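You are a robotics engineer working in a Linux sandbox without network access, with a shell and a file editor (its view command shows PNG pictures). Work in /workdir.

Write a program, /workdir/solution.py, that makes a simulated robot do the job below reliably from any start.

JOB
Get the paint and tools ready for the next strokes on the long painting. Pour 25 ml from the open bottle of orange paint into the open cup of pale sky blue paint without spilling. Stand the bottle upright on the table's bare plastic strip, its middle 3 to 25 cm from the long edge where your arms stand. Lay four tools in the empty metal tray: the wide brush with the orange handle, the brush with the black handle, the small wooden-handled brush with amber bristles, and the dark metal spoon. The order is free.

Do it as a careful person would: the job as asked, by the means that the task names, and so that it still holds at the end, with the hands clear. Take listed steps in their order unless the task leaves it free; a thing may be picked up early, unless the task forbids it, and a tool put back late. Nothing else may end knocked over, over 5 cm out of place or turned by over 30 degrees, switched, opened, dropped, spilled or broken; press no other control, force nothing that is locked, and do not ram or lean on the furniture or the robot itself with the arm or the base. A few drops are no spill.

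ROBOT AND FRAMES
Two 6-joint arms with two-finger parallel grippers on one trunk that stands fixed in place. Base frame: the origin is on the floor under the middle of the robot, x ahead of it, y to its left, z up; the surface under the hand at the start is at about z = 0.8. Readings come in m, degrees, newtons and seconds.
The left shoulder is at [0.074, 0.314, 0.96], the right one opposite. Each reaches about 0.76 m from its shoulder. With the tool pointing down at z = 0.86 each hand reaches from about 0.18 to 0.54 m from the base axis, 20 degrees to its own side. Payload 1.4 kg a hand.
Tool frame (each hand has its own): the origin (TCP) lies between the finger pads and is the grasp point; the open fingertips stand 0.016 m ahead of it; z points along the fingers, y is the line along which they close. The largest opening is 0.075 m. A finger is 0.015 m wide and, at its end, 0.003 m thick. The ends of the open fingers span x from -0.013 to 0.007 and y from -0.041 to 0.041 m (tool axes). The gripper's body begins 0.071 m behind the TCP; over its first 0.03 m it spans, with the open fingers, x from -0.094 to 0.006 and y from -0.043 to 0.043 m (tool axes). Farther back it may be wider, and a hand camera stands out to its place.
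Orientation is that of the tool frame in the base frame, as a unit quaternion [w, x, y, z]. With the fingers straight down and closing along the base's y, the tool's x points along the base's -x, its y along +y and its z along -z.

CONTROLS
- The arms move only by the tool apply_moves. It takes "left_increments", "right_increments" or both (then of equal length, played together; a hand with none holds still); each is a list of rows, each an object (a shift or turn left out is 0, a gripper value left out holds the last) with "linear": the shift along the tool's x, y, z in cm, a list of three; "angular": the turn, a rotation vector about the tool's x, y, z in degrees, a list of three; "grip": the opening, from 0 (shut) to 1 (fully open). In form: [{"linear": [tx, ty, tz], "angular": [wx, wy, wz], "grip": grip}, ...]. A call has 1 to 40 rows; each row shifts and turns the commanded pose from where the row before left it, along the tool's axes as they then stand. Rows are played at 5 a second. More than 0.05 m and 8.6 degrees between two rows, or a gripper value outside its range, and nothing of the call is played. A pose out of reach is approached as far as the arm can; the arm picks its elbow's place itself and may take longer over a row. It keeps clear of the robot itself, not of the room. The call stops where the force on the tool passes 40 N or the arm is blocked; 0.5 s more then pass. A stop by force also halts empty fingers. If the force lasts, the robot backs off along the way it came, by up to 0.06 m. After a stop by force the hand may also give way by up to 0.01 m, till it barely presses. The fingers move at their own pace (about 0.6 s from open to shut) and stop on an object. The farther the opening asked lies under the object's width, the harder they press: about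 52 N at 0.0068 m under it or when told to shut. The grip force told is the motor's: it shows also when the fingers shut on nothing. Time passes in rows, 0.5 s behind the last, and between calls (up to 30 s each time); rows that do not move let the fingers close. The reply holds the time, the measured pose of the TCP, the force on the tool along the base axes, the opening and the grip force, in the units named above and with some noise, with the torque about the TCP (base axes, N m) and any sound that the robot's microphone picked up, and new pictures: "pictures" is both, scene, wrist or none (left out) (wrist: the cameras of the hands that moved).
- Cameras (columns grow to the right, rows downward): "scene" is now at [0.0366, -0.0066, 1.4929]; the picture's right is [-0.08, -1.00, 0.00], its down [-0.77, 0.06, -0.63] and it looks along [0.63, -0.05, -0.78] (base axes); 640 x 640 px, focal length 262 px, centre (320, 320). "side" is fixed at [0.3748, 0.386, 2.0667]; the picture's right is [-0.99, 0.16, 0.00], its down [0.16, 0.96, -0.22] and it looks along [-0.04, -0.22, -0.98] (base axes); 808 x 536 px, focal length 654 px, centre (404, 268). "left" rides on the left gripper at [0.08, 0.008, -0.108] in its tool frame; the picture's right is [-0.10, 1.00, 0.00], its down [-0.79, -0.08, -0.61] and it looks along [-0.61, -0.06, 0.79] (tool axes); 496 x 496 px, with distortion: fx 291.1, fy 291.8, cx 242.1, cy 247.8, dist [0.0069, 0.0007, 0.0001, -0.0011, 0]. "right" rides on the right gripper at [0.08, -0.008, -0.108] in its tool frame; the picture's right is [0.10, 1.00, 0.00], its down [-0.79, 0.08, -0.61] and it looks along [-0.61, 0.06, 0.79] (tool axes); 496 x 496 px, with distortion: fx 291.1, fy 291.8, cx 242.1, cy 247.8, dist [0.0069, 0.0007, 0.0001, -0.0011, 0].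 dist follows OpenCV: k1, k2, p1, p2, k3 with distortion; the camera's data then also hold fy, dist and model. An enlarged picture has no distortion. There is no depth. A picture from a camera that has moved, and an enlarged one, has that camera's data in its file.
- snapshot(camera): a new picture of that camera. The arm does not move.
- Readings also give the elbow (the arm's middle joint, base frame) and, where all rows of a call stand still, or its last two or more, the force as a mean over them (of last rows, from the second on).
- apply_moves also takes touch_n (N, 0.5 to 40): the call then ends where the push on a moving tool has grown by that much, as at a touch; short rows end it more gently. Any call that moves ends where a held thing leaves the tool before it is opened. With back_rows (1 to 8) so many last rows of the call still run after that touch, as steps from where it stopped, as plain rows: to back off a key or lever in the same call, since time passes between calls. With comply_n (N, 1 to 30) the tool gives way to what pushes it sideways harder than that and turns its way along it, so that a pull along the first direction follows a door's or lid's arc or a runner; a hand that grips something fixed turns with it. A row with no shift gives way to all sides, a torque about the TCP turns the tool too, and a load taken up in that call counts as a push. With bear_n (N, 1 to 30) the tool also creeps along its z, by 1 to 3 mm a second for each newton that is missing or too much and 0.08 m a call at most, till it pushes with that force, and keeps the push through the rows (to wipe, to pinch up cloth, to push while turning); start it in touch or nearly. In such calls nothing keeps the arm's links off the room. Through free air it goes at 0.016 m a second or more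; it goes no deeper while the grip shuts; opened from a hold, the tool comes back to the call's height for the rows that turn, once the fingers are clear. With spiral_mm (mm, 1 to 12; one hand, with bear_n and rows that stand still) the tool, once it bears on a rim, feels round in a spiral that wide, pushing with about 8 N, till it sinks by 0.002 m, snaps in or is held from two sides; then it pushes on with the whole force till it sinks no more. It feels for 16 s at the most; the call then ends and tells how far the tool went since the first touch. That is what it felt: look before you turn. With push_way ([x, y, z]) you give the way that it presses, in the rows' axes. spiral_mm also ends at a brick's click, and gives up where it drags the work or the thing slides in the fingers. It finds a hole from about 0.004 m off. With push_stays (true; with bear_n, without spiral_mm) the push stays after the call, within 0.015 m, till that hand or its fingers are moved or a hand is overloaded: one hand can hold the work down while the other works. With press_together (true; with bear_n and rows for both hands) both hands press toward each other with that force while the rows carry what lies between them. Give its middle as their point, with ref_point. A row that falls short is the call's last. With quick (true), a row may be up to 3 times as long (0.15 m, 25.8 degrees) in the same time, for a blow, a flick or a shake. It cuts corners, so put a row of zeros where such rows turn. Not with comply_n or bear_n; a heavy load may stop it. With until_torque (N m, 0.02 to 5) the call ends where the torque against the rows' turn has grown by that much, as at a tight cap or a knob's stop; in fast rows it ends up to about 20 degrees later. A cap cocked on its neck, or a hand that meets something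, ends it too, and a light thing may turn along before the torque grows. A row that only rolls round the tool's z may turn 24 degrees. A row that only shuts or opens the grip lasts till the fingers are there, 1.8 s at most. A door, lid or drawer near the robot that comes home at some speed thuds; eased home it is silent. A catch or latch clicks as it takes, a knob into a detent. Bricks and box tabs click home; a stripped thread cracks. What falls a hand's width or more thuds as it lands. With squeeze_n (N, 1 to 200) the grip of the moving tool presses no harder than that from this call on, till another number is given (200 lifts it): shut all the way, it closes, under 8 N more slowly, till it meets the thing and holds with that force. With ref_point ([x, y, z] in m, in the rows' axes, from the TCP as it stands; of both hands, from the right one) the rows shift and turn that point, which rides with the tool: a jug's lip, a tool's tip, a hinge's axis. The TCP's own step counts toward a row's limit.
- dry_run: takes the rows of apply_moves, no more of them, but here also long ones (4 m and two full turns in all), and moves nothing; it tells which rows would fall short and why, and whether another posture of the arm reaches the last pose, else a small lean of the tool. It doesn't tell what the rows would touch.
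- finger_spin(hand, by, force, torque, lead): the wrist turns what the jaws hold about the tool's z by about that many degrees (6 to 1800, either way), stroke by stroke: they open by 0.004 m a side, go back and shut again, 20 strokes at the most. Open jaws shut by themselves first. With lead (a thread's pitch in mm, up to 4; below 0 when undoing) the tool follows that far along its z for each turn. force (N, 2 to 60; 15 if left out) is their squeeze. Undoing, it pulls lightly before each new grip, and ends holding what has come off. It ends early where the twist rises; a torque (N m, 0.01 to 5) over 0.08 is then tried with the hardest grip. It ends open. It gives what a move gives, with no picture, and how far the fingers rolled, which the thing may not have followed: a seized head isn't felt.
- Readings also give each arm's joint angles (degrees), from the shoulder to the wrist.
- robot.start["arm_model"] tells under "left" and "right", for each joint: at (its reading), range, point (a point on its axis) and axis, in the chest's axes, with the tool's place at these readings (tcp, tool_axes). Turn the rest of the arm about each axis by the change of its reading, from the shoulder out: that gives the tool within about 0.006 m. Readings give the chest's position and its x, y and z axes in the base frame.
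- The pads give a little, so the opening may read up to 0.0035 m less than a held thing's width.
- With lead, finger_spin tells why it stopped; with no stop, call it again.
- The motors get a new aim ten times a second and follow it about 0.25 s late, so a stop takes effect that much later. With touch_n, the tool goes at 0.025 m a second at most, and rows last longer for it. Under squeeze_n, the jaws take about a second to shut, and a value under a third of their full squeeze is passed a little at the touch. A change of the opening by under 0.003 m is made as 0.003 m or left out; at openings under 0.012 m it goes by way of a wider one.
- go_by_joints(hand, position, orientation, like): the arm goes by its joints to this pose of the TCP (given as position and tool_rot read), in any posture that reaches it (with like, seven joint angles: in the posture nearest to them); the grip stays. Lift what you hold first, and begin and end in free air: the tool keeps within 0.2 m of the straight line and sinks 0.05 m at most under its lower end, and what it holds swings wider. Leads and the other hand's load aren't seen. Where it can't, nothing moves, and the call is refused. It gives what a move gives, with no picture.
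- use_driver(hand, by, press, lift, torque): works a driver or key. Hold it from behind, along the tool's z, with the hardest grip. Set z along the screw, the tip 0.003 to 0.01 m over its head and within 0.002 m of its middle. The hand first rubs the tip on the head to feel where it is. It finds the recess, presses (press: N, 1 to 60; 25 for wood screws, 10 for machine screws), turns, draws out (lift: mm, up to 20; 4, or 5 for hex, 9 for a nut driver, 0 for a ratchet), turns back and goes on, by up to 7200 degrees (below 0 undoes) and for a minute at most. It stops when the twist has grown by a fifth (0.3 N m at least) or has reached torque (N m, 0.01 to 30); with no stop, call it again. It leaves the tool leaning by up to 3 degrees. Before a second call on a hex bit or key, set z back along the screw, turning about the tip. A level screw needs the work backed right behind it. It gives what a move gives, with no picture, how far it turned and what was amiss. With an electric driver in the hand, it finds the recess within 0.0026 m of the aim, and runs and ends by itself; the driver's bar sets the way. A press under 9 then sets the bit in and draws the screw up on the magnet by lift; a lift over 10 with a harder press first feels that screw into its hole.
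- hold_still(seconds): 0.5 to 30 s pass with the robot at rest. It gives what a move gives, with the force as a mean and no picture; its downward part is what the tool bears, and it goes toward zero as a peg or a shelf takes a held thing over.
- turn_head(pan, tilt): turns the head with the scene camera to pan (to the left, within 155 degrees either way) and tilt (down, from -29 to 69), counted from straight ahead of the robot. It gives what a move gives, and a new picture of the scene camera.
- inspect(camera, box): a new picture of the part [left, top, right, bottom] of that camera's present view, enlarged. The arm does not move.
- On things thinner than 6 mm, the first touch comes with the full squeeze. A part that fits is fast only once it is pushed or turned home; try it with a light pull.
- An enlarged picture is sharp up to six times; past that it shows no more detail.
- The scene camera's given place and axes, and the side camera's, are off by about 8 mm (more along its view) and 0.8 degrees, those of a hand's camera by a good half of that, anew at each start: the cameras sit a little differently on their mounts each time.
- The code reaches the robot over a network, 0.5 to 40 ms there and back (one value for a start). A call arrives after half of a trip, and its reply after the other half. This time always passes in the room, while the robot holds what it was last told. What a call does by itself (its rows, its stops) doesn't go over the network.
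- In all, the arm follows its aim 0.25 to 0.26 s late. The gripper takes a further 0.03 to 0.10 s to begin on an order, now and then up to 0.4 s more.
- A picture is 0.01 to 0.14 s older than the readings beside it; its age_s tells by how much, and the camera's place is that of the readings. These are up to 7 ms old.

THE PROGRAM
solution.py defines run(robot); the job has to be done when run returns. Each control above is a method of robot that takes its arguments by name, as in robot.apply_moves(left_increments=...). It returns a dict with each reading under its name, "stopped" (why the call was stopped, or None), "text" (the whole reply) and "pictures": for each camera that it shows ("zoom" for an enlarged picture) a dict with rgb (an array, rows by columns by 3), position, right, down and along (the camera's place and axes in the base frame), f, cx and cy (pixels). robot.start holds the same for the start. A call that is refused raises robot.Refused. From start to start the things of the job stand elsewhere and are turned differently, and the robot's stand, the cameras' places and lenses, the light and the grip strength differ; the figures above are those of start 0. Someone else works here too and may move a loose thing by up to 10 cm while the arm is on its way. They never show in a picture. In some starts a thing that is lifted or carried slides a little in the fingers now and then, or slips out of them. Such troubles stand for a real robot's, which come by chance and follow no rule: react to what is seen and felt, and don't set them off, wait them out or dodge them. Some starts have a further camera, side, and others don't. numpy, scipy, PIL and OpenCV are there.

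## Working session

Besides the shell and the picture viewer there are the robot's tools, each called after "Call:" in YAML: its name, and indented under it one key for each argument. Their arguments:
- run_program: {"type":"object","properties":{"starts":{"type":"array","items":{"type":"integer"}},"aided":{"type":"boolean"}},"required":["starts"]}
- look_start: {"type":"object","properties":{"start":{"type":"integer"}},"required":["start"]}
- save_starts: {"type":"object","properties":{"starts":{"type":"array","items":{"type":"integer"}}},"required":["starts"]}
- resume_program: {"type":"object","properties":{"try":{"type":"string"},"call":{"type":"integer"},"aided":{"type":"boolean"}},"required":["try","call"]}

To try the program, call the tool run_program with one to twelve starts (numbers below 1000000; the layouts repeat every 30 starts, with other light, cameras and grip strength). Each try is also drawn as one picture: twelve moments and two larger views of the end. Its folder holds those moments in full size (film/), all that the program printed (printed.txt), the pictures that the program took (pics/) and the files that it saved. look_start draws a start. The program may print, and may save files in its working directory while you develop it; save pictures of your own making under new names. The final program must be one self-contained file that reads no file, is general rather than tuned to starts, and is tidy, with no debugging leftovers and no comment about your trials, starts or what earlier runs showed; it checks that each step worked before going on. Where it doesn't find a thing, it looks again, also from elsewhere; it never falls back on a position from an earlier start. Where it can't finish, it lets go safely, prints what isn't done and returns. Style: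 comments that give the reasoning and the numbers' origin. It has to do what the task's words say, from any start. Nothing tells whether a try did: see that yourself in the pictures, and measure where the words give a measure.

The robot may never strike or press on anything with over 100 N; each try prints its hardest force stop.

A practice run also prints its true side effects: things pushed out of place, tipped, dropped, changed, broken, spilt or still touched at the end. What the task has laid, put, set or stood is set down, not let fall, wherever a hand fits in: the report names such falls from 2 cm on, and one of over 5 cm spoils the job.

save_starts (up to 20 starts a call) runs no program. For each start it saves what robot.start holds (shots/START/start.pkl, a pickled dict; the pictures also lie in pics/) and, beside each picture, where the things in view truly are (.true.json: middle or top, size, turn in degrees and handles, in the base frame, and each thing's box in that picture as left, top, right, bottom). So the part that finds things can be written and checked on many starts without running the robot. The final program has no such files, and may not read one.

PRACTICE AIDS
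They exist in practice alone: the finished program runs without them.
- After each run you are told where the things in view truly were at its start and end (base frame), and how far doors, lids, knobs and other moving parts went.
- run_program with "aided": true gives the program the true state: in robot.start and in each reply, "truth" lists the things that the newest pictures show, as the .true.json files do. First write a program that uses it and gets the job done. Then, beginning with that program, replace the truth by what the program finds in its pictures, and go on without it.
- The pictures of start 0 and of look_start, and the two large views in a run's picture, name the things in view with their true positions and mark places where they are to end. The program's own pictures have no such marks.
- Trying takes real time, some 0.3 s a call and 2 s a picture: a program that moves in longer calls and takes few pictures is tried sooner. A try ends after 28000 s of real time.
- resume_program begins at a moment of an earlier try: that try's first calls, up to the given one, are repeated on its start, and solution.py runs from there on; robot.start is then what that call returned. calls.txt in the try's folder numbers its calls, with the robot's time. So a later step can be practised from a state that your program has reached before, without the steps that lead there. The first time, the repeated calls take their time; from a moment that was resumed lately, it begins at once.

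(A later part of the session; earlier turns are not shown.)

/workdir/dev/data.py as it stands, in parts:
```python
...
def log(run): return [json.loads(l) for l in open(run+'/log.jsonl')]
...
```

Call:
run_program:
  starts: [38,48,49,25,27,31,33,35]
  aided: true

```text
start 38: the program ran to its end; ended at 393 s after 394 calls; force stops 0; side effects: none; picture: runs/024_start38/film.png
truly, at the start (base frame, m): orange squeeze bottle middle [0.415, 0.385, 0.879], turned 165.0 degrees; sky blue paint cup middle [0.482, 0.217, 0.847], turned 94.0 degrees; bare front strip top [0.41, 0.081, 0.8], turned -90.0 degrees; wide orange brush middle [0.421, 0.115, 0.809], turned 0.0 degrees; metal drip tray middle [0.409, -0.148, 0.811], turned 165.0 degrees; black mop brush middle [0.421, 0.036, 0.81], turned 0.0 degrees; small amber brush middle [0.5, -0.385, 0.804], turned -119.0 degrees; old spoon middle [0.36, 0.241, 0.803], turned -114.0 degrees; orange nozzle cap middle [0.4, 0.5, 0.826], turned -90.0 degrees; sky blue cup lid middle [0.48, 0.6, 0.803], turned -90.0 degrees; canvas riser middle [0.73, -0.192, 0.83], turned -76.0 degrees; aqua cup lid middle [0.673, 0.613, 0.886], turned 10.0 degrees; aqua paint cup middle [0.673, 0.613, 0.843], turned 10.0 degrees; viridian cup lid middle [0.719, 0.532, 0.898], turned -50.0 degrees; viridian paint cup middle [0.719, 0.531, 0.849], turned -50.0 degrees
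truly, at the end (base frame, m): orange squeeze bottle middle [0.413, 0.052, 0.879], turned 70.0 degrees; sky blue paint cup middle [0.482, 0.217, 0.847], turned 94.0 degrees; bare front strip top [0.41, 0.081, 0.8], turned -90.0 degrees; wide orange brush middle [0.412, -0.133, 0.813], turned -15.0 degrees; metal drip tray middle [0.41, -0.148, 0.811], turned 165.0 degrees; black mop brush middle [0.389, -0.171, 0.814], turned -21.0 degrees; small amber brush middle [0.367, -0.201, 0.808], turned 161.0 degrees; old spoon middle [0.375, -0.077, 0.807], turned 163.0 degrees; orange nozzle cap middle [0.4, 0.5, 0.826], turned -90.0 degrees; sky blue cup lid middle [0.48, 0.6, 0.803], turned -90.0 degrees
truly, parts that move: spray trigger turns from 0 (shut) to 20 (open) degrees: -0 at the start, -0 to -0 on the way, -0 at the end
the bottle has slipped out
Poured 27.3 ml.

start 48: the program ran to its end; ended at 532 s after 562 calls; force stops 0; side effects: none; picture: runs/024_start48/film.png
truly, at the start (base frame, m): orange squeeze bottle middle [0.425, 0.273, 0.879], turned 87.0 degrees; sky blue paint cup middle [0.594, 0.293, 0.847], turned 91.0 degrees; bare front strip top [0.46, 0.031, 0.8], turned -90.0 degrees; wide orange brush middle [0.449, 0.049, 0.809], turned 4.0 degrees; metal drip tray middle [0.475, -0.18, 0.811], turned 0.0 degrees; black mop brush middle [0.443, -0.034, 0.81], turned -180.0 degrees; small amber brush middle [0.523, -0.384, 0.804], turned 158.0 degrees; old spoon middle [0.407, 0.163, 0.803], turned 9.0 degrees; orange nozzle cap middle [0.45, 0.45, 0.826], turned -90.0 degrees; sky blue cup lid middle [0.53, 0.55, 0.803], turned -90.0 degrees; canvas riser middle [0.78, -0.242, 0.83], turned -76.0 degrees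; aqua cup lid middle [0.723, 0.563, 0.886], turned 10.0 degrees; aqua paint cup middle [0.723, 0.563, 0.843], turned 10.0 degrees
truly, at the end (base frame, m): orange squeeze bottle middle [0.444, 0.072, 0.879], turned 41.0 degrees; sky blue paint cup middle [0.594, 0.293, 0.847], turned 91.0 degrees; bare front strip top [0.46, 0.031, 0.8], turned -90.0 degrees; wide orange brush middle [0.482, -0.169, 0.813], turned -3.0 degrees; metal drip tray middle [0.476, -0.185, 0.811], turned 1.0 degrees; black mop brush middle [0.473, -0.209, 0.814], turned -180.0 degrees; small amber brush middle [0.439, -0.246, 0.808], turned 179.0 degrees; old spoon middle [0.435, -0.132, 0.807], turned -1.0 degrees; orange nozzle cap middle [0.45, 0.45, 0.826], turned -90.0 degrees; sky blue cup lid middle [0.53, 0.55, 0.803], turned -90.0 degrees
truly, parts that move: spray trigger turns from 0 (shut) to 20 (open) degrees: -0 at the start, -0 to -0 on the way, -0 at the end
the level in the cup doesn't rise as it should
Poured 27.4 ml.

start 49: the program ran to its end; ended at 353 s after 369 calls; force stops 0; side effects: none; picture: runs/024_start49/film.png
truly, at the start (base frame, m): orange squeeze bottle middle [0.37, 0.399, 0.879], turned 11.0 degrees; sky blue paint cup middle [0.449, 0.304, 0.847], turned 180.0 degrees; bare front strip top [0.36, 0.081, 0.8], turned -90.0 degrees; wide orange brush middle [0.371, 0.115, 0.809], turned 0.0 degrees; metal drip tray middle [0.345, -0.116, 0.811], turned 175.0 degrees; black mop brush middle [0.342, 0.051, 0.81], turned 179.0 degrees; small amber brush middle [0.384, -0.393, 0.804], turned -85.0 degrees; old spoon middle [0.336, 0.2, 0.803], turned -173.0 degrees; orange nozzle cap middle [0.35, 0.5, 0.826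], turned -90.0 degrees; sky blue cup lid middle [0.43, 0.6, 0.803], turned -90.0 degrees; canvas riser middle [0.68, -0.192, 0.83], turned -76.0 degrees; aqua cup lid middle [0.623, 0.613, 0.886], turned 10.0 degrees; aqua paint cup middle [0.623, 0.613, 0.843], turned 10.0 degrees; viridian cup lid middle [0.669, 0.532, 0.898], turned -50.0 degrees; viridian paint cup middle [0.669, 0.531, 0.849], turned -50.0 degrees; mint paint bottle middle [0.697, 0.626, 0.881], turned -70.0 degrees
truly, at the end (base frame, m): orange squeeze bottle middle [0.351, 0.097, 0.879], turned 20.0 degrees; sky blue paint cup middle [0.449, 0.304, 0.847], turned 180.0 degrees; bare front strip top [0.36, 0.081, 0.8], turned -90.0 degrees; wide orange brush middle [0.352, -0.096, 0.813], turned -3.0 degrees; metal drip tray middle [0.345, -0.117, 0.811], turned 175.0 degrees; black mop brush middle [0.321, -0.139, 0.814], turned -179.0 degrees; small amber brush middle [0.348, -0.176, 0.808], turned -5.0 degrees; old spoon middle [0.311, -0.046, 0.807], turned 175.0 degrees; orange nozzle cap middle [0.35, 0.5, 0.826], turned -90.0 degrees; sky blue cup lid middle [0.43, 0.6, 0.803], turned -90.0 degrees
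truly, parts that move: mint flip top turns from 0 (shut) to 130 (open) degrees: -0 at the start, -0 to -0 on the way, -0 at the end; spray trigger turns from 0 (shut) to 20 (open) degrees: -0 at the start, -0 to -0 on the way, -0 at the end; teal nozzle tip turns from 0 (shut) to 130 (open) degrees: -0 at the start, -0 to -0 on the way, -0 at the end
Poured 25.9 ml.

start 25: the program ran to its end; ended at 363 s after 370 calls; force stops 0; side effects: none; picture: runs/024_start25/film.png
truly, at the start (base frame, m): orange squeeze bottle middle [0.506, 0.261, 0.879], turned -163.0 degrees; sky blue paint cup middle [0.471, 0.156, 0.847], turned -2.0 degrees; bare front strip top [0.41, 0.031, 0.8], turned -90.0 degrees; wide orange brush middle [0.421, 0.065, 0.809], turned 0.0 degrees; metal drip tray middle [0.425, -0.18, 0.811], turned 0.0 degrees; black mop brush middle [0.41, 0.002, 0.81], turned -1.0 degrees; small amber brush middle [0.489, -0.437, 0.804], turned -45.0 degrees; old spoon middle [0.333, 0.237, 0.803], turned -27.0 degrees; orange nozzle tip middle [0.4, 0.45, 0.851], turned -90.0 degrees; orange nozzle cap middle [0.4, 0.45, 0.826], turned -90.0 degrees; sky blue cup lid middle [0.48, 0.55, 0.803], turned -90.0 degrees; canvas riser middle [0.73, -0.242, 0.83], turned -76.0 degrees; canvas riser middle [0.726, 0.324, 0.83], turned -90.0 degrees; viridian cup lid middle [0.719, 0.482, 0.898], turned -50.0 degrees; aqua cup lid middle [0.673, 0.563, 0.886], turned 10.0 degrees
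truly, at the end (base frame, m): orange squeeze bottle middle [0.399, 0.037, 0.879], turned -179.0 degrees; sky blue paint cup middle [0.471, 0.156, 0.847], turned -2.0 degrees; bare front strip top [0.41, 0.031, 0.8], turned -90.0 degrees; wide orange brush middle [0.438, -0.152, 0.813], turned 3.0 degrees; metal drip tray middle [0.426, -0.182, 0.811], turned 0.0 degrees; black mop brush middle [0.409, -0.209, 0.814], turned 2.0 degrees; small amber brush middle [0.386, -0.263, 0.808], turned 3.0 degrees; old spoon middle [0.382, -0.105, 0.807], turned -1.0 degrees; orange nozzle cap middle [0.4, 0.45, 0.826], turned -90.0 degrees; sky blue cup lid middle [0.48, 0.55, 0.803], turned -90.0 degrees
truly, parts that move: spray trigger turns from 0 (shut) to 20 (open) degrees: -0 at the start, -0 to -0 on the way, -0 at the end; teal nozzle tip turns from 0 (shut) to 130 (open) degrees: -0 at the start, -0 to -0 on the way, -0 at the end
Poured 24.5 ml.

start 27: the program ran to its end; ended at 606 s after 591 calls; force stops 0; side effects: none; picture: runs/024_start27/film.png
truly, at the start (base frame, m): orange squeeze bottle middle [0.467, 0.433, 0.879], turned 131.0 degrees; sky blue paint cup middle [0.583, 0.278, 0.847], turned -2.0 degrees; bare front strip top [0.46, 0.131, 0.8], turned -90.0 degrees; wide orange brush middle [0.436, 0.176, 0.809], turned -171.0 degrees; metal drip tray middle [0.475, -0.08, 0.811], turned 0.0 degrees; black mop brush middle [0.471, 0.086, 0.81], turned 0.0 degrees; small amber brush middle [0.417, -0.306, 0.804], turned -128.0 degrees; old spoon middle [0.429, 0.285, 0.803], turned 16.0 degrees; orange nozzle tip middle [0.45, 0.55, 0.851], turned -90.0 degrees; orange nozzle cap middle [0.45, 0.55, 0.826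], turned -90.0 degrees; sky blue cup lid middle [0.53, 0.65, 0.803], turned -90.0 degrees; canvas riser middle [0.78, -0.142, 0.83], turned -76.0 degrees
truly, at the end (base frame, m): orange squeeze bottle middle [0.458, 0.314, 0.879], turned 73.0 degrees; sky blue paint cup middle [0.583, 0.278, 0.847], turned -2.0 degrees; bare front strip top [0.46, 0.131, 0.8], turned -90.0 degrees; wide orange brush middle [0.454, 0.172, 0.809], turned 160.0 degrees; metal drip tray middle [0.476, -0.083, 0.811], turned -1.0 degrees; black mop brush middle [0.47, -0.114, 0.814], turned 1.0 degrees; small amber brush middle [0.435, -0.146, 0.808], turned 179.0 degrees; old spoon middle [0.436, -0.011, 0.807], turned -6.0 degrees; orange nozzle cap middle [0.45, 0.55, 0.826], turned -90.0 degrees
truly, parts that move: teal nozzle tip turns from 0 (shut) to 130 (open) degrees: -0 at the start, -0 to -0 on the way, -0 at the end
left hand: left hand out of reach, approached as far as the arm can
left hand: left hand out of reach, approached as far as the arm can
left hand: left hand out of reach, approached as far as the arm can
left hand: left hand out of reach, approached as far as the arm can
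left hand: left hand out of reach, approached as far as the arm can
Poured 23.8 ml.
Not done: the wide brush isn't in the tray.

start 31: the program ran to its end; ended at 337 s after 358 calls; force stops 0; side effects: none; picture: runs/024_start31/film.png
truly, at the start (base frame, m): orange squeeze bottle middle [0.45, 0.386, 0.879], turned -46.0 degrees; sky blue paint cup middle [0.52, 0.26, 0.847], turned -90.0 degrees; bare front strip top [0.41, 0.131, 0.8], turned -90.0 degrees; wide orange brush middle [0.421, 0.165, 0.809], turned 0.0 degrees; metal drip tray middle [0.409, -0.057, 0.811], turned -179.0 degrees; black mop brush middle [0.421, 0.086, 0.81], turned 0.0 degrees; small amber brush middle [0.377, -0.305, 0.804], turned -168.0 degrees; old spoon middle [0.355, 0.287, 0.803], turned 8.0 degrees; orange nozzle tip middle [0.4, 0.55, 0.851], turned -90.0 degrees; orange nozzle cap middle [0.4, 0.55, 0.826], turned -90.0 degrees; sky blue cup lid middle [0.48, 0.65, 0.803], turned -90.0 degrees; canvas riser middle [0.73, -0.142, 0.83], turned -76.0 degrees; aqua cup lid middle [0.673, 0.663, 0.886], turned 10.0 degrees; aqua paint cup middle [0.673, 0.663, 0.843], turned 10.0 degrees
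truly, at the end (base frame, m): orange squeeze bottle middle [0.393, 0.293, 0.879], turned -69.0 degrees; sky blue paint cup middle [0.52, 0.26, 0.847], turned -90.0 degrees; bare front strip top [0.41, 0.131, 0.8], turned -90.0 degrees; wide orange brush middle [0.413, -0.042, 0.813], turned 0.0 degrees; metal drip tray middle [0.409, -0.058, 0.811], turned -179.0 degrees; black mop brush middle [0.413, -0.091, 0.814], turned -2.0 degrees; small amber brush middle [0.375, -0.118, 0.808], turned -176.0 degrees; old spoon middle [0.411, 0.002, 0.807], turned 3.0 degrees; orange nozzle cap middle [0.4, 0.55, 0.826], turned -90.0 degrees; sky blue cup lid middle [0.48, 0.65, 0.803], turned -90.0 degrees
truly, parts that move: teal nozzle tip turns from 0 (shut) to 130 (open) degrees: -0 at the start, -0 to -0 on the way, -0 at the end
Poured 27.4 ml.

start 33: the program ran to its end; ended at 361 s after 358 calls; force stops 0; side effects: none; picture: runs/024_start33/film.png
truly, at the start (base frame, m): orange squeeze bottle middle [0.525, 0.261, 0.879], turned 120.0 degrees; sky blue paint cup middle [0.52, 0.16, 0.847], turned -90.0 degrees; bare front strip top [0.41, 0.031, 0.8], turned -90.0 degrees; wide orange brush middle [0.421, 0.065, 0.809], turned 0.0 degrees; metal drip tray middle [0.419, -0.167, 0.811], turned 176.0 degrees; black mop brush middle [0.372, 0.006, 0.81], turned -2.0 degrees; small amber brush middle [0.478, -0.437, 0.804], turned 92.0 degrees; old spoon middle [0.305, 0.185, 0.803], turned 84.0 degrees; orange nozzle cap middle [0.4, 0.45, 0.826], turned -90.0 degrees; sky blue cup lid middle [0.48, 0.55, 0.803], turned -90.0 degrees; canvas riser middle [0.726, 0.324, 0.83], turned -90.0 degrees; canvas riser middle [0.73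, -0.242, 0.83], turned -76.0 degrees; viridian cup lid middle [0.719, 0.482, 0.898], turned -50.0 degrees; viridian paint cup middle [0.719, 0.481, 0.849], turned -50.0 degrees; aqua cup lid middle [0.673, 0.563, 0.886], turned 10.0 degrees; aqua paint cup middle [0.673, 0.563, 0.843], turned 10.0 degrees
truly, at the end (base frame, m): orange squeeze bottle middle [0.402, 0.055, 0.879], turned 108.0 degrees; sky blue paint cup middle [0.52, 0.16, 0.847], turned -90.0 degrees; bare front strip top [0.41, 0.031, 0.8], turned -90.0 degrees; wide orange brush middle [0.423, -0.131, 0.813], turned -7.0 degrees; metal drip tray middle [0.422, -0.161, 0.811], turned 176.0 degrees; black mop brush middle [0.397, -0.181, 0.814], turned -6.0 degrees; small amber brush middle [0.378, -0.241, 0.808], turned 174.0 degrees; old spoon middle [0.405, -0.078, 0.807], turned -5.0 degrees; orange nozzle cap middle [0.4, 0.45, 0.826], turned -90.0 degrees; sky blue cup lid middle [0.48, 0.55, 0.803], turned -90.0 degrees
truly, parts that move: spray trigger turns from 0 (shut) to 20 (open) degrees: -0 at the start, -0 to -0 on the way, -0 at the end; teal nozzle tip turns from 0 (shut) to 130 (open) degrees: -0 at the start, -0 to -0 on the way, -0 at the end
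Poured 25.3 ml.

start 35: the program ran to its end; ended at 361 s after 368 calls; force stops 0; side effects: none; picture: runs/024_start35/film.png
truly, at the start (base frame, m): orange squeeze bottle middle [0.485, 0.421, 0.879], turned -39.0 degrees; sky blue paint cup middle [0.52, 0.26, 0.847], turned -90.0 degrees; bare front strip top [0.41, 0.131, 0.8], turned -90.0 degrees; wide orange brush middle [0.421, 0.165, 0.809], turned 0.0 degrees; metal drip tray middle [0.416, -0.069, 0.811], turned -4.0 degrees; black mop brush middle [0.421, 0.086, 0.81], turned 0.0 degrees; small amber brush middle [0.455, -0.274, 0.804], turned 30.0 degrees; old spoon middle [0.374, 0.371, 0.803], turned 74.0 degrees; orange nozzle tip middle [0.4, 0.55, 0.851], turned -90.0 degrees; orange nozzle cap middle [0.4, 0.55, 0.826], turned -90.0 degrees; sky blue cup lid middle [0.48, 0.65, 0.803], turned -90.0 degrees; canvas riser middle [0.73, -0.142, 0.83], turned -76.0 degrees; aqua cup lid middle [0.673, 0.663, 0.886], turned 10.0 degrees; aqua paint cup middle [0.673, 0.663, 0.843], turned 10.0 degrees
truly, at the end (base frame, m): orange squeeze bottle middle [0.395, 0.113, 0.879], turned -107.0 degrees; sky blue paint cup middle [0.52, 0.26, 0.847], turned -90.0 degrees; bare front strip top [0.41, 0.131, 0.8], turned -90.0 degrees; wide orange brush middle [0.417, -0.054, 0.813], turned -7.0 degrees; metal drip tray middle [0.416, -0.076, 0.811], turned -4.0 degrees; black mop brush middle [0.401, -0.11, 0.814], turned -13.0 degrees; small amber brush middle [0.382, -0.145, 0.808], turned -9.0 degrees; old spoon middle [0.415, -0.013, 0.807], turned -7.0 degrees; orange nozzle cap middle [0.4, 0.55, 0.826], turned -90.0 degrees; sky blue cup lid middle [0.48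, 0.65, 0.803], turned -90.0 degrees
truly, parts that move: spray trigger turns from 0 (shut) to 20 (open) degrees: -0 at the start, -0 to -0 on the way, -0 at the end; teal nozzle tip turns from 0 (shut) to 130 (open) degrees: -0 at the start, -0 to -0 on the way, -0 at the end
Poured 24.0 ml.
```

```bash
cd /workdir; for s in 38 48 27; do echo == $s; cut -c1-420 runs/024_start$s/notes.txt; done
```

```text
== 38
  11.7 #10 locate tray.87 bo.90 wi.94 bl.92 sm.93 sp.82 cup.97 unseen () cap None
  11.7 #10 NEXT wide brush (1 -0.036 0 30 0) [ 0.419  0.101 -0.904] TRUE [0.421, 0.115, 0.809] y0.0 t2
  22.2 #13   spot ([0.418 0.126 1.513] 0.936)
  24.3 #16   spot ([0.419 0.125 2.036] 0.907)
  37.5 #32   taken 0.024 [ 0.757 23.138  0.   ] TRUE [0.416, 0.123, 0.859] y1.0 t3
  42.0 #36   over [  0.406  -0.14  -16.   ] 0 0.024 TRUE [0.408, -0.127, 0.858] y-16.0 t3
  55.9 #54   put TRUE [0.412, -0.13, 0.813] y-17.0 t2
  63.3 #58 locate tray.87 bo.90 wi.86 bl.92 sm.93 sp.83 cup.97 unseen () cap [0.398 0.476]
  63.3 #58 NEXT black brush (-1 -0.012 0 10 0) [ 0.419  0.022 -0.852] TRUE [0.421, 0.036, 0.81] y0.0 t4
  76.1 #61   spot ([0.428 0.026 1.978] 0.919)
  77.4 #63   spot ([0.43  0.028 2.   ] 0.910)
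  90.2 #79   taken 0.020 [11.276  5.754  0.   ] TRUE [0.418, 0.029, 0.853] y-1.0 t5
  93.8 #82   over [  0.378  -0.19  -16.   ] 0 0.020 TRUE [0.383, -0.179, 0.86] y-19.0 t6
 106.2 #98   put TRUE [0.385, -0.181, 0.814] y-19.0 t8
 109.9 #102 locate tray.88 bo.90 wi.86 bl.90 sm.93 sp.83 cup.97 unseen () cap [0.398 0.476]
 109.9 #102 NEXT small brush (-1 -0.008 180 10 0) [   0.487   -0.392 -119.756] TRUE [0.5, -0.385, 0.804] y-119.0 t1
 121.1 #105   spot ([   0.502   -0.381 -116.486] 0.910)
 122.4 #107   spot ([   0.503   -0.383 -116.717] 0.851)
 136.5 #125   taken 0.018 [15.787  9.052  0.   ] TRUE [0.496, -0.383, 0.851] y-120.0 t1
 142.6 #129   over [  0.348  -0.215 164.   ] 0 0.018 TRUE [0.364, -0.203, 0.856] y161.0 t2
 155.9 #146   put TRUE [0.366, -0.202, 0.808] y161.0 t4
 159.5 #150 locate tray.87 bo.90 wi.82 bl.90 sm.89 sp.82 cup.97 unseen () cap [0.398 0.476]
 159.5 #150 NEXT spoon (1 -0.012 0 20 0) [ 0.36   0.227 65.261] TRUE [0.36, 0.241, 0.803] y-114.0 t4
 169.6 #153   spot ([ 0.356  0.249 67.434] 0.755)
 171.6 #156   spot ([ 0.358  0.246 67.394] 0.740)
 184.9 #173   taken 0.009 [-2.963 18.529  0.   ] TRUE [0.351, 0.245, 0.861] y-113.0 t3
 192.8 #176   over [  0.38   -0.086 -16.5  ] 0 0.009 TRUE [0.372, -0.077, 0.854] y163.0 t5
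 205.9 #193   put TRUE [0.375, -0.077, 0.807] y163.0 t4
 212.8 #197 locate tray.87 bo.90 wi.78 bl.90 sm.89 sp.63 cup.97 unseen () cap [0.398 0.476]
 212.8 #197 NEXT bottle  [0.418 0.37 ] TRUE [0.415, 0.385, 0.879] y165.0 t0
 224.0 #203   bottle [-4.037 23.195 -8.586] 0.952 TRUE [0.415, 0.385, 0.879] y165.0 t0
 227.0 #206   bottle [ 1.136 -5.946 -1.523] 0.951 TRUE [0.415, 0.385, 0.879] y165.0 t0
 230.8 #211   bottle [ 0.439 -3.049  0.571] 0.753 TRUE [0.415, 0.385, 0.879] y165.0 t0
 234.2 #214   taken 0.060 69 [-2.462 14.2   -9.537]
 237.1 #215   !! stand the bottle has slipped out
 240.0 #219 locate tray.87 bo.90 wi.78 bl.90 sm.89 sp.63 cup.97 unseen () cap [0.398 0.476]
 240.0 #219 NEXT bottle  [0.378 0.354] TRUE [0.375, 0.369, 0.879] y158.0 t0
 251.4 #222   bottle [ 1.73  26.526 -3.178] 0.928 TRUE [0.375, 0.369, 0.879] y158.0 t0
 254.5 #225   bottle [-3.427 -6.664 -4.416] 0.921 TRUE [0.375, 0.369, 0.879] y158.0 t0
 258.3 #230   bottle [ 3.091 -3.082  0.244] 0.894 TRUE [0.375, 0.369, 0.879] y158.0 t0
 261.8 #233   taken 0.057 69 [ 1.394 16.779 -7.35 ]
 271.2 #237   cup [1.418 2.472] 0.900 TRUE [0.482, 0.217, 0.847] y94.0 t0
 271.2 #237   bottle [ 3.128 -4.668 -0.478] 0.692 TRUE [0.474, 0.275, 0.962] y34.0 t38
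 271.2 #237   line_up 40 True [-1.484 22.066 -6.355]
 279.1 #241   search 0.797
 279.1 #243   zero True [-2.558  1.365 -0.698 -0.004] 55.400
 283.2 #248   cup [1.43  2.568] 0.903 TRUE [0.482, 0.217, 0.847] y94.0 t0
 283.2 #248   bottle [ 0.359 -0.239 -0.066] 0.638 TRUE [0.472, 0.289, 0.945] y29.0 t49
 283.2 #248   line_up 52 True [-1.675 22.495 -6.058]
 324.9 #361   pour 54.0:-2.5 55.5:-2.2 57.0:-2.5 58.5:-2.5 60.0:-2.2 61.5:-2.5 63.0:-2.5 64.5:-1.4 66.0:-1.4 66.6:-1.4 67.2:-1.1 67.8:-1.4 68.4:-1.8 69.0:-1.4 69.6:-1.4 70.2:-1.4 70.8:-1.4 71.4:-1.4 72.0:-1.8 72.6:-1.6 73.2:-1.4 73.8:-1.4 74.4:-1.8 75.0:-1.8 75.6:-1.4 76.2:-1.4 76.8:-2.2 77.4:-1.8 78.0:-1.8 78.6:-1.4 79.2:-2.2 79.8:-1.8 80.4:-3.9 81.0:-3.9 81.6:-3.2 82.2:-2.9 82.8:-1.8 83.4:-0.7 84.0:0.0 84.6:2.2 85.
 327.8 #366   pour 69.9:27.3 69.9:27.3 69.9:27.3
 334.7 #368   stand 0.252 ([0.405 0.045] -36.453) 0.990
 388.7 #390   stood TRUE [0.413, 0.052, 0.879] y70.0 t0
 392.9 #394 locate tray.87 bo.84 wi.78 bl.90 sm.89 sp.63 unseen () cap [0.398 0.476]
 392.9 #394 NEXT None  None 
 392.9 #394 END 
== 48
  12.0 #10 locate tray.92 bo.87 wi.93 bl.84 sm.91 sp.81 cup.96 unseen () cap None
  12.0 #10 NEXT wide brush (-1 -0.036 0 20 0) [0.453 0.043 2.831] TRUE [0.449, 0.049, 0.809] y4.0 t2
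  24.1 #12   spot ([0.454 0.046 3.735] 0.942)
  26.2 #15   spot ([0.454 0.049 3.987] 0.908)
  40.8 #33   taken 0.024 [1.061 6.042 0.   ] TRUE [0.445, 0.042, 0.848] y4.0 t4
  45.1 #37   over [ 0.477 -0.17  -1.   ] 0 0.024 TRUE [0.473, -0.163, 0.858] y-1.0 t2
  60.4 #56   put TRUE [0.476, -0.164, 0.813] y-1.0 t3
  64.7 #60 locate tray.93 bo.86 wi.87 bl.84 sm.92 sp.83 cup.96 unseen () cap [0.454 0.44 ]
  64.7 #60 NEXT small brush (-1 -0.008 180 10 0) [  0.525  -0.396 157.511] TRUE [0.523, -0.384, 0.804] y158.0 t1
  75.2 #63   spot ([  0.521  -0.385 158.549] 0.891)
  78.0 #67   spot ([  0.524  -0.385 158.641] 0.920)
  92.2 #85   taken 0.018 [-0.278 11.884  0.   ] TRUE [0.515, -0.385, 0.853] y158.0 t3
  96.1 #89   over [  0.441  -0.255 179.5  ] 0 0.018 TRUE [0.436, -0.243, 0.854] y179.0 t2
 110.5 #107   put TRUE [0.439, -0.245, 0.808] y179.0 t1
 114.2 #111 locate tray.92 bo.87 wi.88 bl.84 sm.89 sp.83 cup.96 unseen () cap [0.454 0.44 ]
 114.2 #111 NEXT black brush (-1 -0.012 180 10 0) [   0.456   -0.041 -180.826] TRUE [0.443, -0.034, 0.81] y-180.0 t4
 126.5 #114   spot ([   0.453   -0.038 -179.839] 0.923)
 127.8 #116   spot ([   0.454   -0.036 -179.535] 0.849)
 141.5 #133   taken 0.019 [-1.622  5.374  0.   ] TRUE [0.44, -0.043, 0.853] y-179.0 t8
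 145.5 #137   over [  0.483  -0.218 179.5  ] 0 0.019 TRUE [0.47, -0.211, 0.86] y-180.0 t9
 160.6 #156   put TRUE [0.473, -0.209, 0.814] y-180.0 t8
 165.0 #160 locate tray.92 bo.87 wi.88 bl.78 sm.73 sp.83 cup.97 unseen () cap [0.454 0.44 ]
 165.0 #160 NEXT spoon (1 -0.012 180 30 0) [   0.416    0.159 -171.426] TRUE [0.407, 0.163, 0.803] y9.0 t4
 175.9 #163   spot ([   0.409    0.16  -167.543] 0.842)
 177.9 #166   spot ([   0.409    0.161 -167.638] 0.807)
 190.7 #182   taken 0.009 [-7.287  1.925  0.   ] TRUE [0.403, 0.162, 0.853] y9.0 t6
 195.2 #185   over [  0.439  -0.13  179.   ] 10 0.009 TRUE [0.429, -0.127, 0.851] y-5.0 t9
 207.4 #201   put TRUE [0.435, -0.132, 0.807] y-1.0 t4
 214.5 #205 locate tray.93 bo.88 wi.79 bl.74 sm.73 sp.67 cup.96 unseen () cap [0.454 0.44 ]
 214.5 #205 NEXT bottle  [0.433 0.27 ] TRUE [0.425, 0.273, 0.879] y87.0 t0
 225.2 #210   bottle [-5.913  2.45  -4.782] 0.968 TRUE [0.425, 0.273, 0.879] y87.0 t0
 229.5 #215   bottle [ 0.371 -2.227  1.185] 0.953 TRUE [0.425, 0.273, 0.879] y87.0 t0
 233.9 #221   bottle [ 1.883 -0.882  0.437] 0.941 TRUE [0.425, 0.273, 0.879] y87.0 t0
 237.9 #224   taken 0.058 69 [-3.659 -0.659 -3.16 ]
 248.5 #230   cup [-0.022  3.589] 0.848 TRUE [0.594, 0.293, 0.847] y91.0 t0
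 248.5 #230   bottle [ 12.186 -15.404   2.047] 0.627 TRUE [0.598, 0.344, 0.958] y4.0 t32
 248.5 #230   line_up 40 True [-15.948  14.025  -5.788]
 258.0 #234   search 1.135
 258.0 #236   zero True [-0.824 -0.411  0.227 -0.005] 59.400
 261.2 #240   cup [-0.019  3.657] 0.851 TRUE [0.594, 0.293, 0.847] y91.0 t0
 261.2 #240   bottle [ 0.526 -3.819 -1.654] 0.666 TRUE [0.583, 0.369, 0.945] y2.0 t42
 261.2 #240   line_up 52 True [-18.035  14.276  -8.155]
 304.9 #356   !! let_run the level in the cup doesn't rise as it should
 304.9 #356   !! measure_out the level in the cup doesn't rise as it should
 313.9 #358   stand 0.304 ([ 0.439 -0.005] -38.833) 0.990
 368.5 #381   stood TRUE [0.476, -0.028, 0.879] y29.0 t0
 373.3 #385 locate tray.93 bo.84 wi.79 bl.74 sm.73 sp.67 cup.96 unseen () cap [0.454 0.44 ]
 373.3 #385 NEXT bottle  [ 0.48  -0.035] TRUE [0.476, -0.028, 0.879] y29.0 t0
 386.5 #389   bottle [-8.88   5.265 -3.119] 0.856 TRUE [0.476, -0.028, 0.879] y29.0 t0
 390.8 #394   bottle [-1.907 -0.666  2.031] 0.867 TRUE [0.476, -0.028, 0.879] y29.0 t0
 393.1 #397   bottle [ 0.895 -1.752  0.145] 0.848 TRUE [0.476, -0.028, 0.879] y29.0 t0
 398.8 #402   taken 0.057 69 [-9.893  2.847 -0.944]
 408.2 #407   cup [-0.106  3.773] 0.825 TRUE [0.594, 0.293, 0.847] y91.0 t0
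 408.2 #407   bottle [ 6.006 -0.243  5.592] 0.917 TRUE [0.59, 0.347, 0.964] y10.0 t41
 408.2 #407   line_up 40 True [-15.001   7.32   -2.833]
 416.9 #410   search 1.064
 416.9 #412   zero True [-0.462 -0.328  0.336 -0.004] 59.600
 420.9 #417   cup [-0.363  3.378] 0.828 TRUE [0.594, 0.293, 0.847] y91.0 t0
 420.9 #417   bottle [1.857 2.02  3.282] 0.786 TRUE [0.585, 0.358, 0.951] y7.0 t53
 420.9 #417   line_up 52 True [-15.275   7.94   -2.708]
 462.9 #528   pour 54.0:-2.2 55.5:-2.6 57.0:-2.6 58.5:-2.4 60.0:-3.0 61.5:-2.6 63.0:-2.6 64.5:-3.0 66.0:-3.0 66.6:-2.2 67.2:-2.2 67.8:-1.8 68.4:-2.6 69.0:-2.6 69.6:-2.6 70.2:-2.6 70.8:-2.6 71.4:-2.2 72.0:-1.8 72.6:-2.2 73.2:-2.2 73.8:-2.2 74.4:-2.2 75.0:-2.4 75.6:-2.6 76.2:-2.6 76.8:-2.6 77.4:-2.2 78.0:-2.2 78.6:-2.2 79.2:-3.0 79.8:-2.6 80.4:-2.2 81.0:-1.5 81.6:-1.8 82.2:-1.8 82.8:-2.2 83.4:-1.5 84.0:-1.8 84.6:-2.2 8
 465.8 #533   pour 66.8:27.4 66.8:27.4 66.8:27.4
 474.3 #535   stand 0.304 ([0.439 0.07 ] -31.259) 0.971
 527.8 #558   stood TRUE [0.444, 0.072, 0.879] y41.0 t0
 532.0 #562 locate tray.93 bo.84 wi.79 bl.74 sm.73 sp.67 unseen () cap [0.454 0.44 ]
 532.0 #562 NEXT None  None 
 532.0 #562 END 
== 27
  11.8 #10 locate tray.87 bo.92 wi.92 bl.92 sm.93 sp.86 cup.97 unseen () cap None
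  11.8 #10 NEXT wide brush (1 -0.036 180 30 0) [   0.421    0.181 -170.905] TRUE [0.436, 0.176, 0.809] y-171.0 t2
  21.8 #12   spot ([   0.457    0.172 -166.402] 0.896)
  24.1 #15   spot ([   0.452    0.17  -166.197] 0.868)
  40.1 #35   taken 0.025 [ 31.215 -10.921   0.   ] TRUE [0.428, 0.177, 0.861] y-172.0 t4
  43.7 #36   !! carry left hand: left hand out of reach, approached as far as the arm can
  63.1 #57   put TRUE [0.437, 0.177, 0.809] y-177.0 t3
  67.5 #61 locate tray.87 bo.91 wi.93 bl.92 sm.93 sp.86 cup.97 unseen () cap [0.422 0.544]
  67.5 #61 NEXT black brush (-1 -0.012 0 30 0) [0.454 0.091 0.004] TRUE [0.471, 0.086, 0.81] y0.0 t4
  80.9 #64   spot ([ 0.481  0.086 -0.675] 0.922)
  83.0 #67   spot ([ 0.487  0.085 -1.026] 0.849)
  98.6 #86   taken 0.022 [33.176 -5.599  0.   ] TRUE [0.466, 0.082, 0.855] y1.0 t4
 103.7 #91   over [ 0.443 -0.108  0.5  ] 0 0.022 TRUE [0.46, -0.114, 0.861] y2.0 t3
 118.7 #110   put TRUE [0.469, -0.111, 0.814] y1.0 t4
 123.5 #114 locate tray.86 bo.91 wi.93 bl.89 sm.93 sp.86 cup.97 unseen () cap [0.422 0.544]
 123.5 #114 NEXT small brush (-1 -0.008 180 10 0) [   0.401   -0.3   -127.501] TRUE [0.417, -0.306, 0.804] y-128.0 t1
 134.5 #117   spot ([   0.422   -0.295 -128.892] 0.815)
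 135.8 #119   spot ([   0.417   -0.304 -128.837] 0.873)
 151.8 #139   taken 0.018 [16.05  -3.063  0.   ] TRUE [0.41, -0.302, 0.863] y-128.0 t3
 155.8 #142   over [  0.421  -0.143 180.   ] 0 0.018 TRUE [0.433, -0.147, 0.855] y-180.0 t3
 169.5 #159   put TRUE [0.434, -0.143, 0.808] y179.0 t4
 174.1 #163 locate tray.85 bo.91 wi.93 bl.88 sm.86 sp.86 cup.97 unseen () cap [0.422 0.544]
 174.1 #163 NEXT spoon (1 -0.012 180 20 0) [   0.411    0.29  -164.451] TRUE [0.429, 0.285, 0.803] y16.0 t4
 184.9 #166   spot ([   0.441    0.289 -160.125] 0.819)
 186.2 #168   spot ([   0.44     0.286 -159.888] 0.813)
 199.1 #184   taken 0.009 [28.382 -3.912  0.   ] TRUE [0.423, 0.286, 0.851] y16.0 t6
 206.4 #187   over [  0.417  -0.015 179.5  ] 0 0.009 TRUE [0.435, -0.009, 0.844] y-5.0 t2
 219.0 #203   put TRUE [0.436, -0.011, 0.807] y-6.0 t4
 224.6 #207 locate tray.84 bo.91 wi.93 bl.88 sm.82 sp.80 cup.97 unseen () cap [0.422 0.544]
 224.6 #207 NEXT wide brush (1 -0.036 180 30 0) [   0.424    0.182 -176.999] TRUE [0.437, 0.177, 0.809] y-177.0 t3
 236.2 #209   spot ([   0.458    0.171 -172.496] 0.896)
 238.5 #212   spot ([   0.454    0.169 -172.142] 0.861)
 251.9 #228   taken 0.024 [ 30.702 -13.074   0.   ] TRUE [0.431, 0.178, 0.853] y-177.0 t3
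 255.3 #229   !! carry left hand: left hand out of reach, approached as far as the arm can
 274.5 #250   put TRUE [0.439, 0.177, 0.809] y177.0 t3
 278.9 #254 locate tray.84 bo.91 wi.93 bl.88 sm.82 sp.80 cup.98 unseen () cap [0.422 0.544]
 278.9 #254 NEXT wide brush (1 -0.036 180 30 0) [   0.426    0.182 -182.817] TRUE [0.439, 0.177, 0.809] y177.0 t3
 291.5 #257   spot ([   0.459    0.17  -178.034] 0.898)
 293.2 #259   spot ([   0.456    0.168 -178.02 ] 0.854)
 306.2 #275   taken 0.024 [ 30.542 -13.312   0.   ] TRUE [0.433, 0.179, 0.852] y177.0 t2
 309.5 #276   !! carry left hand: left hand out of reach, approached as far as the arm can
 327.0 #294   put TRUE [0.444, 0.176, 0.809] y172.0 t3
 331.4 #298 locate tray.84 bo.92 wi.92 bl.88 sm.82 sp.80 cup.97 unseen () cap [0.422 0.544]
 331.4 #298 NEXT wide brush (1 -0.036 180 30 0) [   0.43     0.181 -188.695] TRUE [0.444, 0.176, 0.809] y172.0 t3
 343.1 #300   spot ([   0.462    0.168 -184.006] 0.898)
 344.8 #302   spot ([   0.46     0.164 -183.938] 0.858)
 358.9 #319   taken 0.024 [ 30.723 -17.063   0.   ] TRUE [0.436, 0.175, 0.853] y171.0 t2
 362.1 #320   !! carry left hand: left hand out of reach, approached as far as the arm can
 382.8 #343   put TRUE [0.451, 0.173, 0.809] y166.0 t2
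 387.4 #347 locate tray.84 bo.92 wi.91 bl.88 sm.82 sp.80 cup.97 unseen () cap [0.422 0.544]
 387.4 #347 NEXT wide brush (1 -0.036 180 30 0) [   0.437    0.177 -194.535] TRUE [0.451, 0.173, 0.809] y166.0 t2
 399.5 #350   spot ([   0.467    0.164 -189.735] 0.878)
 401.6 #353   spot ([   0.466    0.159 -189.867] 0.849)
 416.5 #371   taken 0.025 [ 28.984 -17.589   0.   ] TRUE [0.445, 0.172, 0.849] y164.0 t3
 419.6 #372   !! carry left hand: left hand out of reach, approached as far as the arm can
 439.4 #394   put TRUE [0.454, 0.172, 0.809] y160.0 t2
 443.9 #398 locate tray.84 bo.92 wi.91 bl.88 sm.82 sp.80 cup.97 unseen () cap [0.422 0.544]
 443.9 #398 NEXT bottle  [0.446 0.435] TRUE [0.467, 0.433, 0.879] y131.0 t0
 456.2 #404   bottle [23.969  4.683 11.887] 0.964 TRUE [0.467, 0.433, 0.879] y131.0 t0
 460.1 #408   bottle [-0.82  -7.506 -1.453] 0.942 TRUE [0.467, 0.433, 0.879] y131.0 t0
 464.6 #414   bottle [-2.746 -3.519  0.604] 0.874 TRUE [0.467, 0.433, 0.879] y131.0 t0
 468.9 #418   taken 0.059 69 [20.403 -6.343 11.037]
 477.4 #422   cup [-0.016  0.299] 0.977 TRUE [0.583, 0.278, 0.847] y-2.0 t0
 477.4 #422   bottle [ 5.788 -3.623  2.55 ] 0.649 TRUE [0.575, 0.334, 0.971] y23.0 t37
 477.4 #422   line_up 40 True [14.274 -5.033  6.655]
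 486.5 #426   search 0.882
 486.5 #428   zero True [ 1.749 -1.052 -2.865  0.012] 59.200
 490.5 #433   cup [-0.138  0.247] 0.974 TRUE [0.583, 0.278, 0.847] y-2.0 t0
 490.5 #433   bottle [-0.156 -3.387 -2.976] 0.935 TRUE [0.568, 0.342, 0.953] y19.0 t48
 490.5 #433   line_up 52 True [14.205 -2.054  9.149]
 538.8 #558   pour 54.0:-2.6 55.5:-2.6 57.0:-2.6 58.5:-2.9 60.0:-2.9 61.5:-2.9 63.0:-2.9 64.5:-2.9 66.0:-2.2 66.6:-2.4 67.2:-2.2 67.8:-2.4 68.4:-2.6 69.0:-2.6 69.6:-2.6 70.2:-2.6 70.8:-2.6 71.4:-2.6 72.0:-2.6 72.6:-2.6 73.2:-2.2 73.8:-2.2 74.4:-2.2 75.0:-2.2 75.6:-2.2 76.2:-2.2 76.8:-2.2 77.4:-2.2 78.0:-2.2 78.6:-2.6 79.2:-2.9 79.8:-2.9 80.4:-2.9 81.0:-2.6 81.6:-2.9 82.2:-2.9 82.8:-2.9 83.4:-2.9 84.0:-2.6 84.6:-2.9 8
 541.7 #563   pour 74.0:23.8 74.0:23.8 74.0:24.0
 550.1 #565   stand 0.284 ([0.419 0.32 ] -26.810) 0.992
 601.8 #587   stood TRUE [0.458, 0.314, 0.879] y73.0 t0
 605.8 #591 locate tray.84 bo.89 wi.90 bl.88 sm.82 sp.80 unseen () cap [0.422 0.544]
 605.8 #591 NEXT None  None 
 605.8 #591 END 
```

```bash
cd /workdir; cat /tmp/w1.py; ./py /tmp/w1.py 024_start38 208 219 left squeeze; sed -n 212,218p runs/024_start38/calls.txt | cut -c1-400; python3 - <<'E'
import json
for l in open('/workdir/runs/024_start38/log.jsonl'):
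    d=json.loads(l)
    if 212<=d['n']<=216: print({k:v for k,v in d.items() if k!='truth' and 'right' not in k and 'chest' not in k})
E
```

```text
from data import *
from scipy.spatial.transform import Rotation
run=sys.argv[1]; a,b=int(sys.argv[2]),int(sys.argv[3]); h=sys.argv[4]; name=sys.argv[5]
for e in log(run):
    if a<=e['n']<=b:
        t=truth(e).get(name); s=''
        if h+'_position' in e:
            w,x,y,z=e[h+'_tool_rot']; R=Rotation.from_quat([x,y,z,w]).as_matrix()
            s='%.1f p%s z%s w%.4f g%.0f F%s'%(e['time'],np.array(e[h+'_position']),np.round(R[:,2],2),e[h+'_grip_width'],e[h+'_grip_force'],np.round(e[h+'_force']))
        print(e['n'],e['m'][:5],e['tag'][:8],s,e.get('stopped') or '',t and (t['centre'],t['yaw'],t.get('tilt')) or '',e.get('sound',''))
212 231.6 s apply_moves
213 232.9 s apply_moves
214 234.2 s apply_moves
215 237.1 s apply_moves
216 240.0 s apply_moves
217 240.0 s inspect
218 240.0 s inspect
{'n': 212, 'm': 'apply_moves', 'tag': 'take bottle', 'k': {}, 'pics': [], 'stopped': None, 'time': 231.6, 'left_position': [0.4169, 0.3862, 0.8757], 'left_tool_rot': [0.53, -0.287, 0.773, 0.2], 'left_force': [-2.6, 0.9, -0.6], 'left_moment': [-0.07, 0.01, -0.03], 'left_grip_width': 0.0749, 'left_grip_force': 0.0, 'left_joint angles': [1.3, 6.5, 0.0, 154.5, -43.5, 129.0, 17.8], 'left_elbow': [0.11, 0.299, 1.222], "left joints allow a turn about the tool's z of": [140.0, -100.0], 'head pan, tilt': [5.0, 58.1]}
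{'n': 213, 'm': 'apply_moves', 'tag': 'take bottle', 'k': {'squeeze_n': 40}, 'pics': [], 'stopped': None, 'time': 232.9, 'left_position': [0.4183, 0.3856, 0.8761], 'left_tool_rot': [0.532, -0.285, 0.772, 0.2], 'left_force': [-2.7, 0.3, 0.2], 'left_mean force': [-1.84, 0.59, 0.61], 'left_moment': [0.01, -0.09, 0.0], 'left_grip_width': 0.0598, 'left_grip_force': 37.5, 'left_joint angles': [1.4, 6.7, 0.0, 154.4, -43.9, 128.9, 17.6], 'left_elbow': [0.1108, 0.2989, 1.2218], "left joints allow a turn about the tool's z of": [140.0, -100.0], 'head pan, tilt': [5.0, 58.1]}
{'n': 214, 'm': 'apply_moves', 'tag': 'take bottle', 'k': {}, 'pics': [], 'stopped': None, 'time': 234.2, 'left_position': [0.4067, 0.385, 0.897], 'left_tool_rot': [0.501, -0.276, 0.793, 0.209], 'left_force': [-0.6, 0.7, -6.5], 'left_moment': [0.04, -0.14, -0.01], 'left_grip_width': 0.0598, 'left_grip_force': 37.2, 'left_joint angles': [1.4, -2.3, 0.0, 151.6, -27.6, 128.7, 17.6], 'left_elbow': [0.0689, 0.3, 1.2239], "left joints allow a turn about the tool's z of": [140.0, -100.0], 'head pan, tilt': [5.0, 58.1]}
{'n': 215, 'm': 'apply_moves', 'tag': '', 'k': {}, 'pics': [], 'stopped': 'stopped in row 5 (left hand): the held thing left the tool; the commanded pose is now the measured one', 'time': 237.1, 'left_position': [0.3495, 0.3561, 0.9454], 'left_tool_rot': [0.55, -0.292, 0.761, 0.183], 'left_force': [1.5, -1.1, 0.1], 'left_moment': [-0.04, 0.04, 0.06], 'left_grip_width': 0.0, 'left_grip_force': 0.0, 'left_joint angles': [10.4, -29.3, 0.0, 159.7, -11.9, 136.2, 23.9], 'left_elbow': [-0.048, 0.3199, 1.1901], "left joints allow a turn about the tool's z of": [150.0, -90.0], 'head pan, tilt': [5.0, 58.1], 'stopped in row 5 (left hand)': 'the held thing left the tool; the commanded pose is now the measured one'}
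{'n': 216, 'm': 'apply_moves', 'tag': '', 'k': {}, 'pics': [], 'stopped': None, 'time': 240.0, 'left_position': [0.1418, 0.5241, 0.999], 'left_tool_rot': [0.106, -0.572, 0.81, 0.077], 'left_force': [0.1, -2.7, -2.9], 'left_moment': [0.02, 0.03, 0.03], 'left_grip_width': 0.0, 'left_grip_force': 0.0, 'left_joint angles': [-69.8, -11.5, 0.0, 109.8, 66.6, 90.4, 0.7], 'left_elbow': [0.049, 0.2701, 1.2191], "left joints allow a turn about the tool's z of": [120.0, -120.0], 'head pan, tilt': [5.0, 58.1]}Traceback (most recent call last):
  File "/tmp/w1.py", line 4, in <module>
    for e in log(run):
             ~~~^^^^^
  File "/workdir/dev/data.py", line 7, in log
    def log(run): return [json.loads(l) for l in open(run+'/log.jsonl')]
                                                 ~~~~^^^^^^^^^^^^^^^^^^
FileNotFoundError: [Errno 2] No such file or directory: '024_start38/log.jsonl'
```

```bash
cd /workdir; ./py /tmp/w1.py 024_start48 220 246 left squeeze; ./py /tmp/w1.py 024_start48 350 382 left squeeze | awk 'NR%2==1'; grep -h "pour 54" runs/024_start*/notes.txt | sed 's/54.0:.* \(8[0-9]\.[0-9]:-[0-9.]* [0-9.]*:[0-9]\)/.. \1/' | cut -c1-700
```

```text
 294.4 #337   pour .. 82.2:-0.7 82.8:0.6 83.4:1.8 83.9:4.8 83.9:6.7 83.7:9.7 83.2:10.4 83.0:11.6 83.0:13.4 83.2:14.2 83.3:15.3 83.5:15.7 83.9:18.0 84.1:19.1 84.0:19.9 83.9:20.7 84.0:20.7 84.2:22.0 84.4:23.0
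 538.8 #558   pour .. 87.6:-0.4 88.2:0.7 88.8:2.2 89.2:4.8 89.2:8.6 88.7:10.8 88.2:13.1 87.7:14.6 87.5:16.3 87.4:18.1 87.2:18.4 87.2:19.2 87.4:19.6 87.7:20.0 88.0:20.5 88.3:20.7 88.7:21.1 89.0:23.8
 272.4 #325   pour .. 84.6:-0.4 85.2:2.7 85.6:5.8 85.4:8.1 84.9:10.6 84.4:13.1 83.9:14.7 83.5:16.3 83.3:16.3 83.5:16.7 84.0:17.8 84.4:18.8 84.7:19.8 84.7:20.2 84.9:20.8 85.1:21.8 85.2:22.6 85.1:23.8
 290.8 #324   pour 54.0:-2.6 55.5:-2.6 57.0:-2.6 58.5:-2.6 60.0:-2.6 61.5:-2.9 63.0:-2.6 64.5:-2.6 66.0:-2.2 66.6:-2.6 67.2:-2.6 67.8:-2.9 68.4:-3.3 69.0:-3.3 69.6:-2.9 70.2:-2.9 70.8:-3.3 71.4:-2.9 72.0:-2.9 72.6:-2.9 73.2:-3.3 73.8:-3.3 74.4:-2.9 75.0:-2.9 75.6:-2.9 76.2:-0.7 76.8:-2.6 77.4:-1.1 78.0:-0.4 78.6:0.4 79.2:1.5 79.8:4.4 79.9:6.7 79.6:9.3 79.1:10.8 78.8:13.8 78.3:14.2 78.2:14.9 78.3:15.9 78.8:16.6 79.1:18.0 79.4:18.7 79.5:19.1 79.7:19.9 80.0:20.3 80.3:21.0 80.5:22.6 80.5:23.7
 295.1 #336   pour .. 82.8:-0.7 83.4:0.6 84.0:1.9 84.5:4.5 84.5:6.0 84.3:9.4 83.9:11.3 83.4:11.3 83.3:13.2 83.6:14.4 83.8:15.9 83.8:17.8 83.8:19.0 83.6:19.7 83.5:19.7 83.8:20.5 84.1:22.4 84.0:23.2
 324.9 #361   pour .. 83.4:-0.7 84.0:0.0 84.6:2.2 85.1:4.7 85.0:8.3 84.5:10.9 84.0:13.5 83.5:15.7 83.0:17.2 82.6:17.6 82.6:17.9 82.9:18.7 83.3:19.1 83.7:19.4 84.1:19.8 84.5:20.6 84.8:21.3 84.9:22.4 84.9:23.6
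 462.9 #528   pour .. 82.2:-0.7 82.8:1.9 83.3:4.8 83.2:8.2 82.7:10.9 82.2:13.1 81.7:15.4 81.2:17.0 80.9:17.7 80.8:18.5 80.9:19.4 81.1:20.0 81.3:20.8 81.4:21.6 81.5:22.3 81.5:22.7 81.6:23.1 81.7:23.5 81.8:24.3
 285.5 #337   pour .. 83.4:-1.5 84.0:0.4 84.6:1.8 85.1:3.3 85.3:6.3 85.1:8.9 84.6:10.8 84.1:11.6 83.9:13.5 84.0:15.0 84.0:16.1 84.0:16.9 84.2:18.8 84.2:19.5 84.2:20.7 84.1:21.1 84.2:21.8 84.2:22.6 84.3:23.0 84.3:24.2Traceback (most recent call last):
  File "/tmp/w1.py", line 4, in <module>
    for e in log(run):
             ~~~^^^^^
  File "/workdir/dev/data.py", line 7, in log
    def log(run): return [json.loads(l) for l in open(run+'/log.jsonl')]
                                                 ~~~~^^^^^^^^^^^^^^^^^^
FileNotFoundError: [Errno 2] No such file or directory: '024_start48/log.jsonl'
Traceback (most recent call last):
  File "/tmp/w1.py", line 4, in <module>
    for e in log(run):
             ~~~^^^^^
  File "/workdir/dev/data.py", line 7, in log
    def log(run): return [json.loads(l) for l in open(run+'/log.jsonl')]
                                                 ~~~~^^^^^^^^^^^^^^^^^^
FileNotFoundError: [Errno 2] No such file or directory: '024_start48/log.jsonl'
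```

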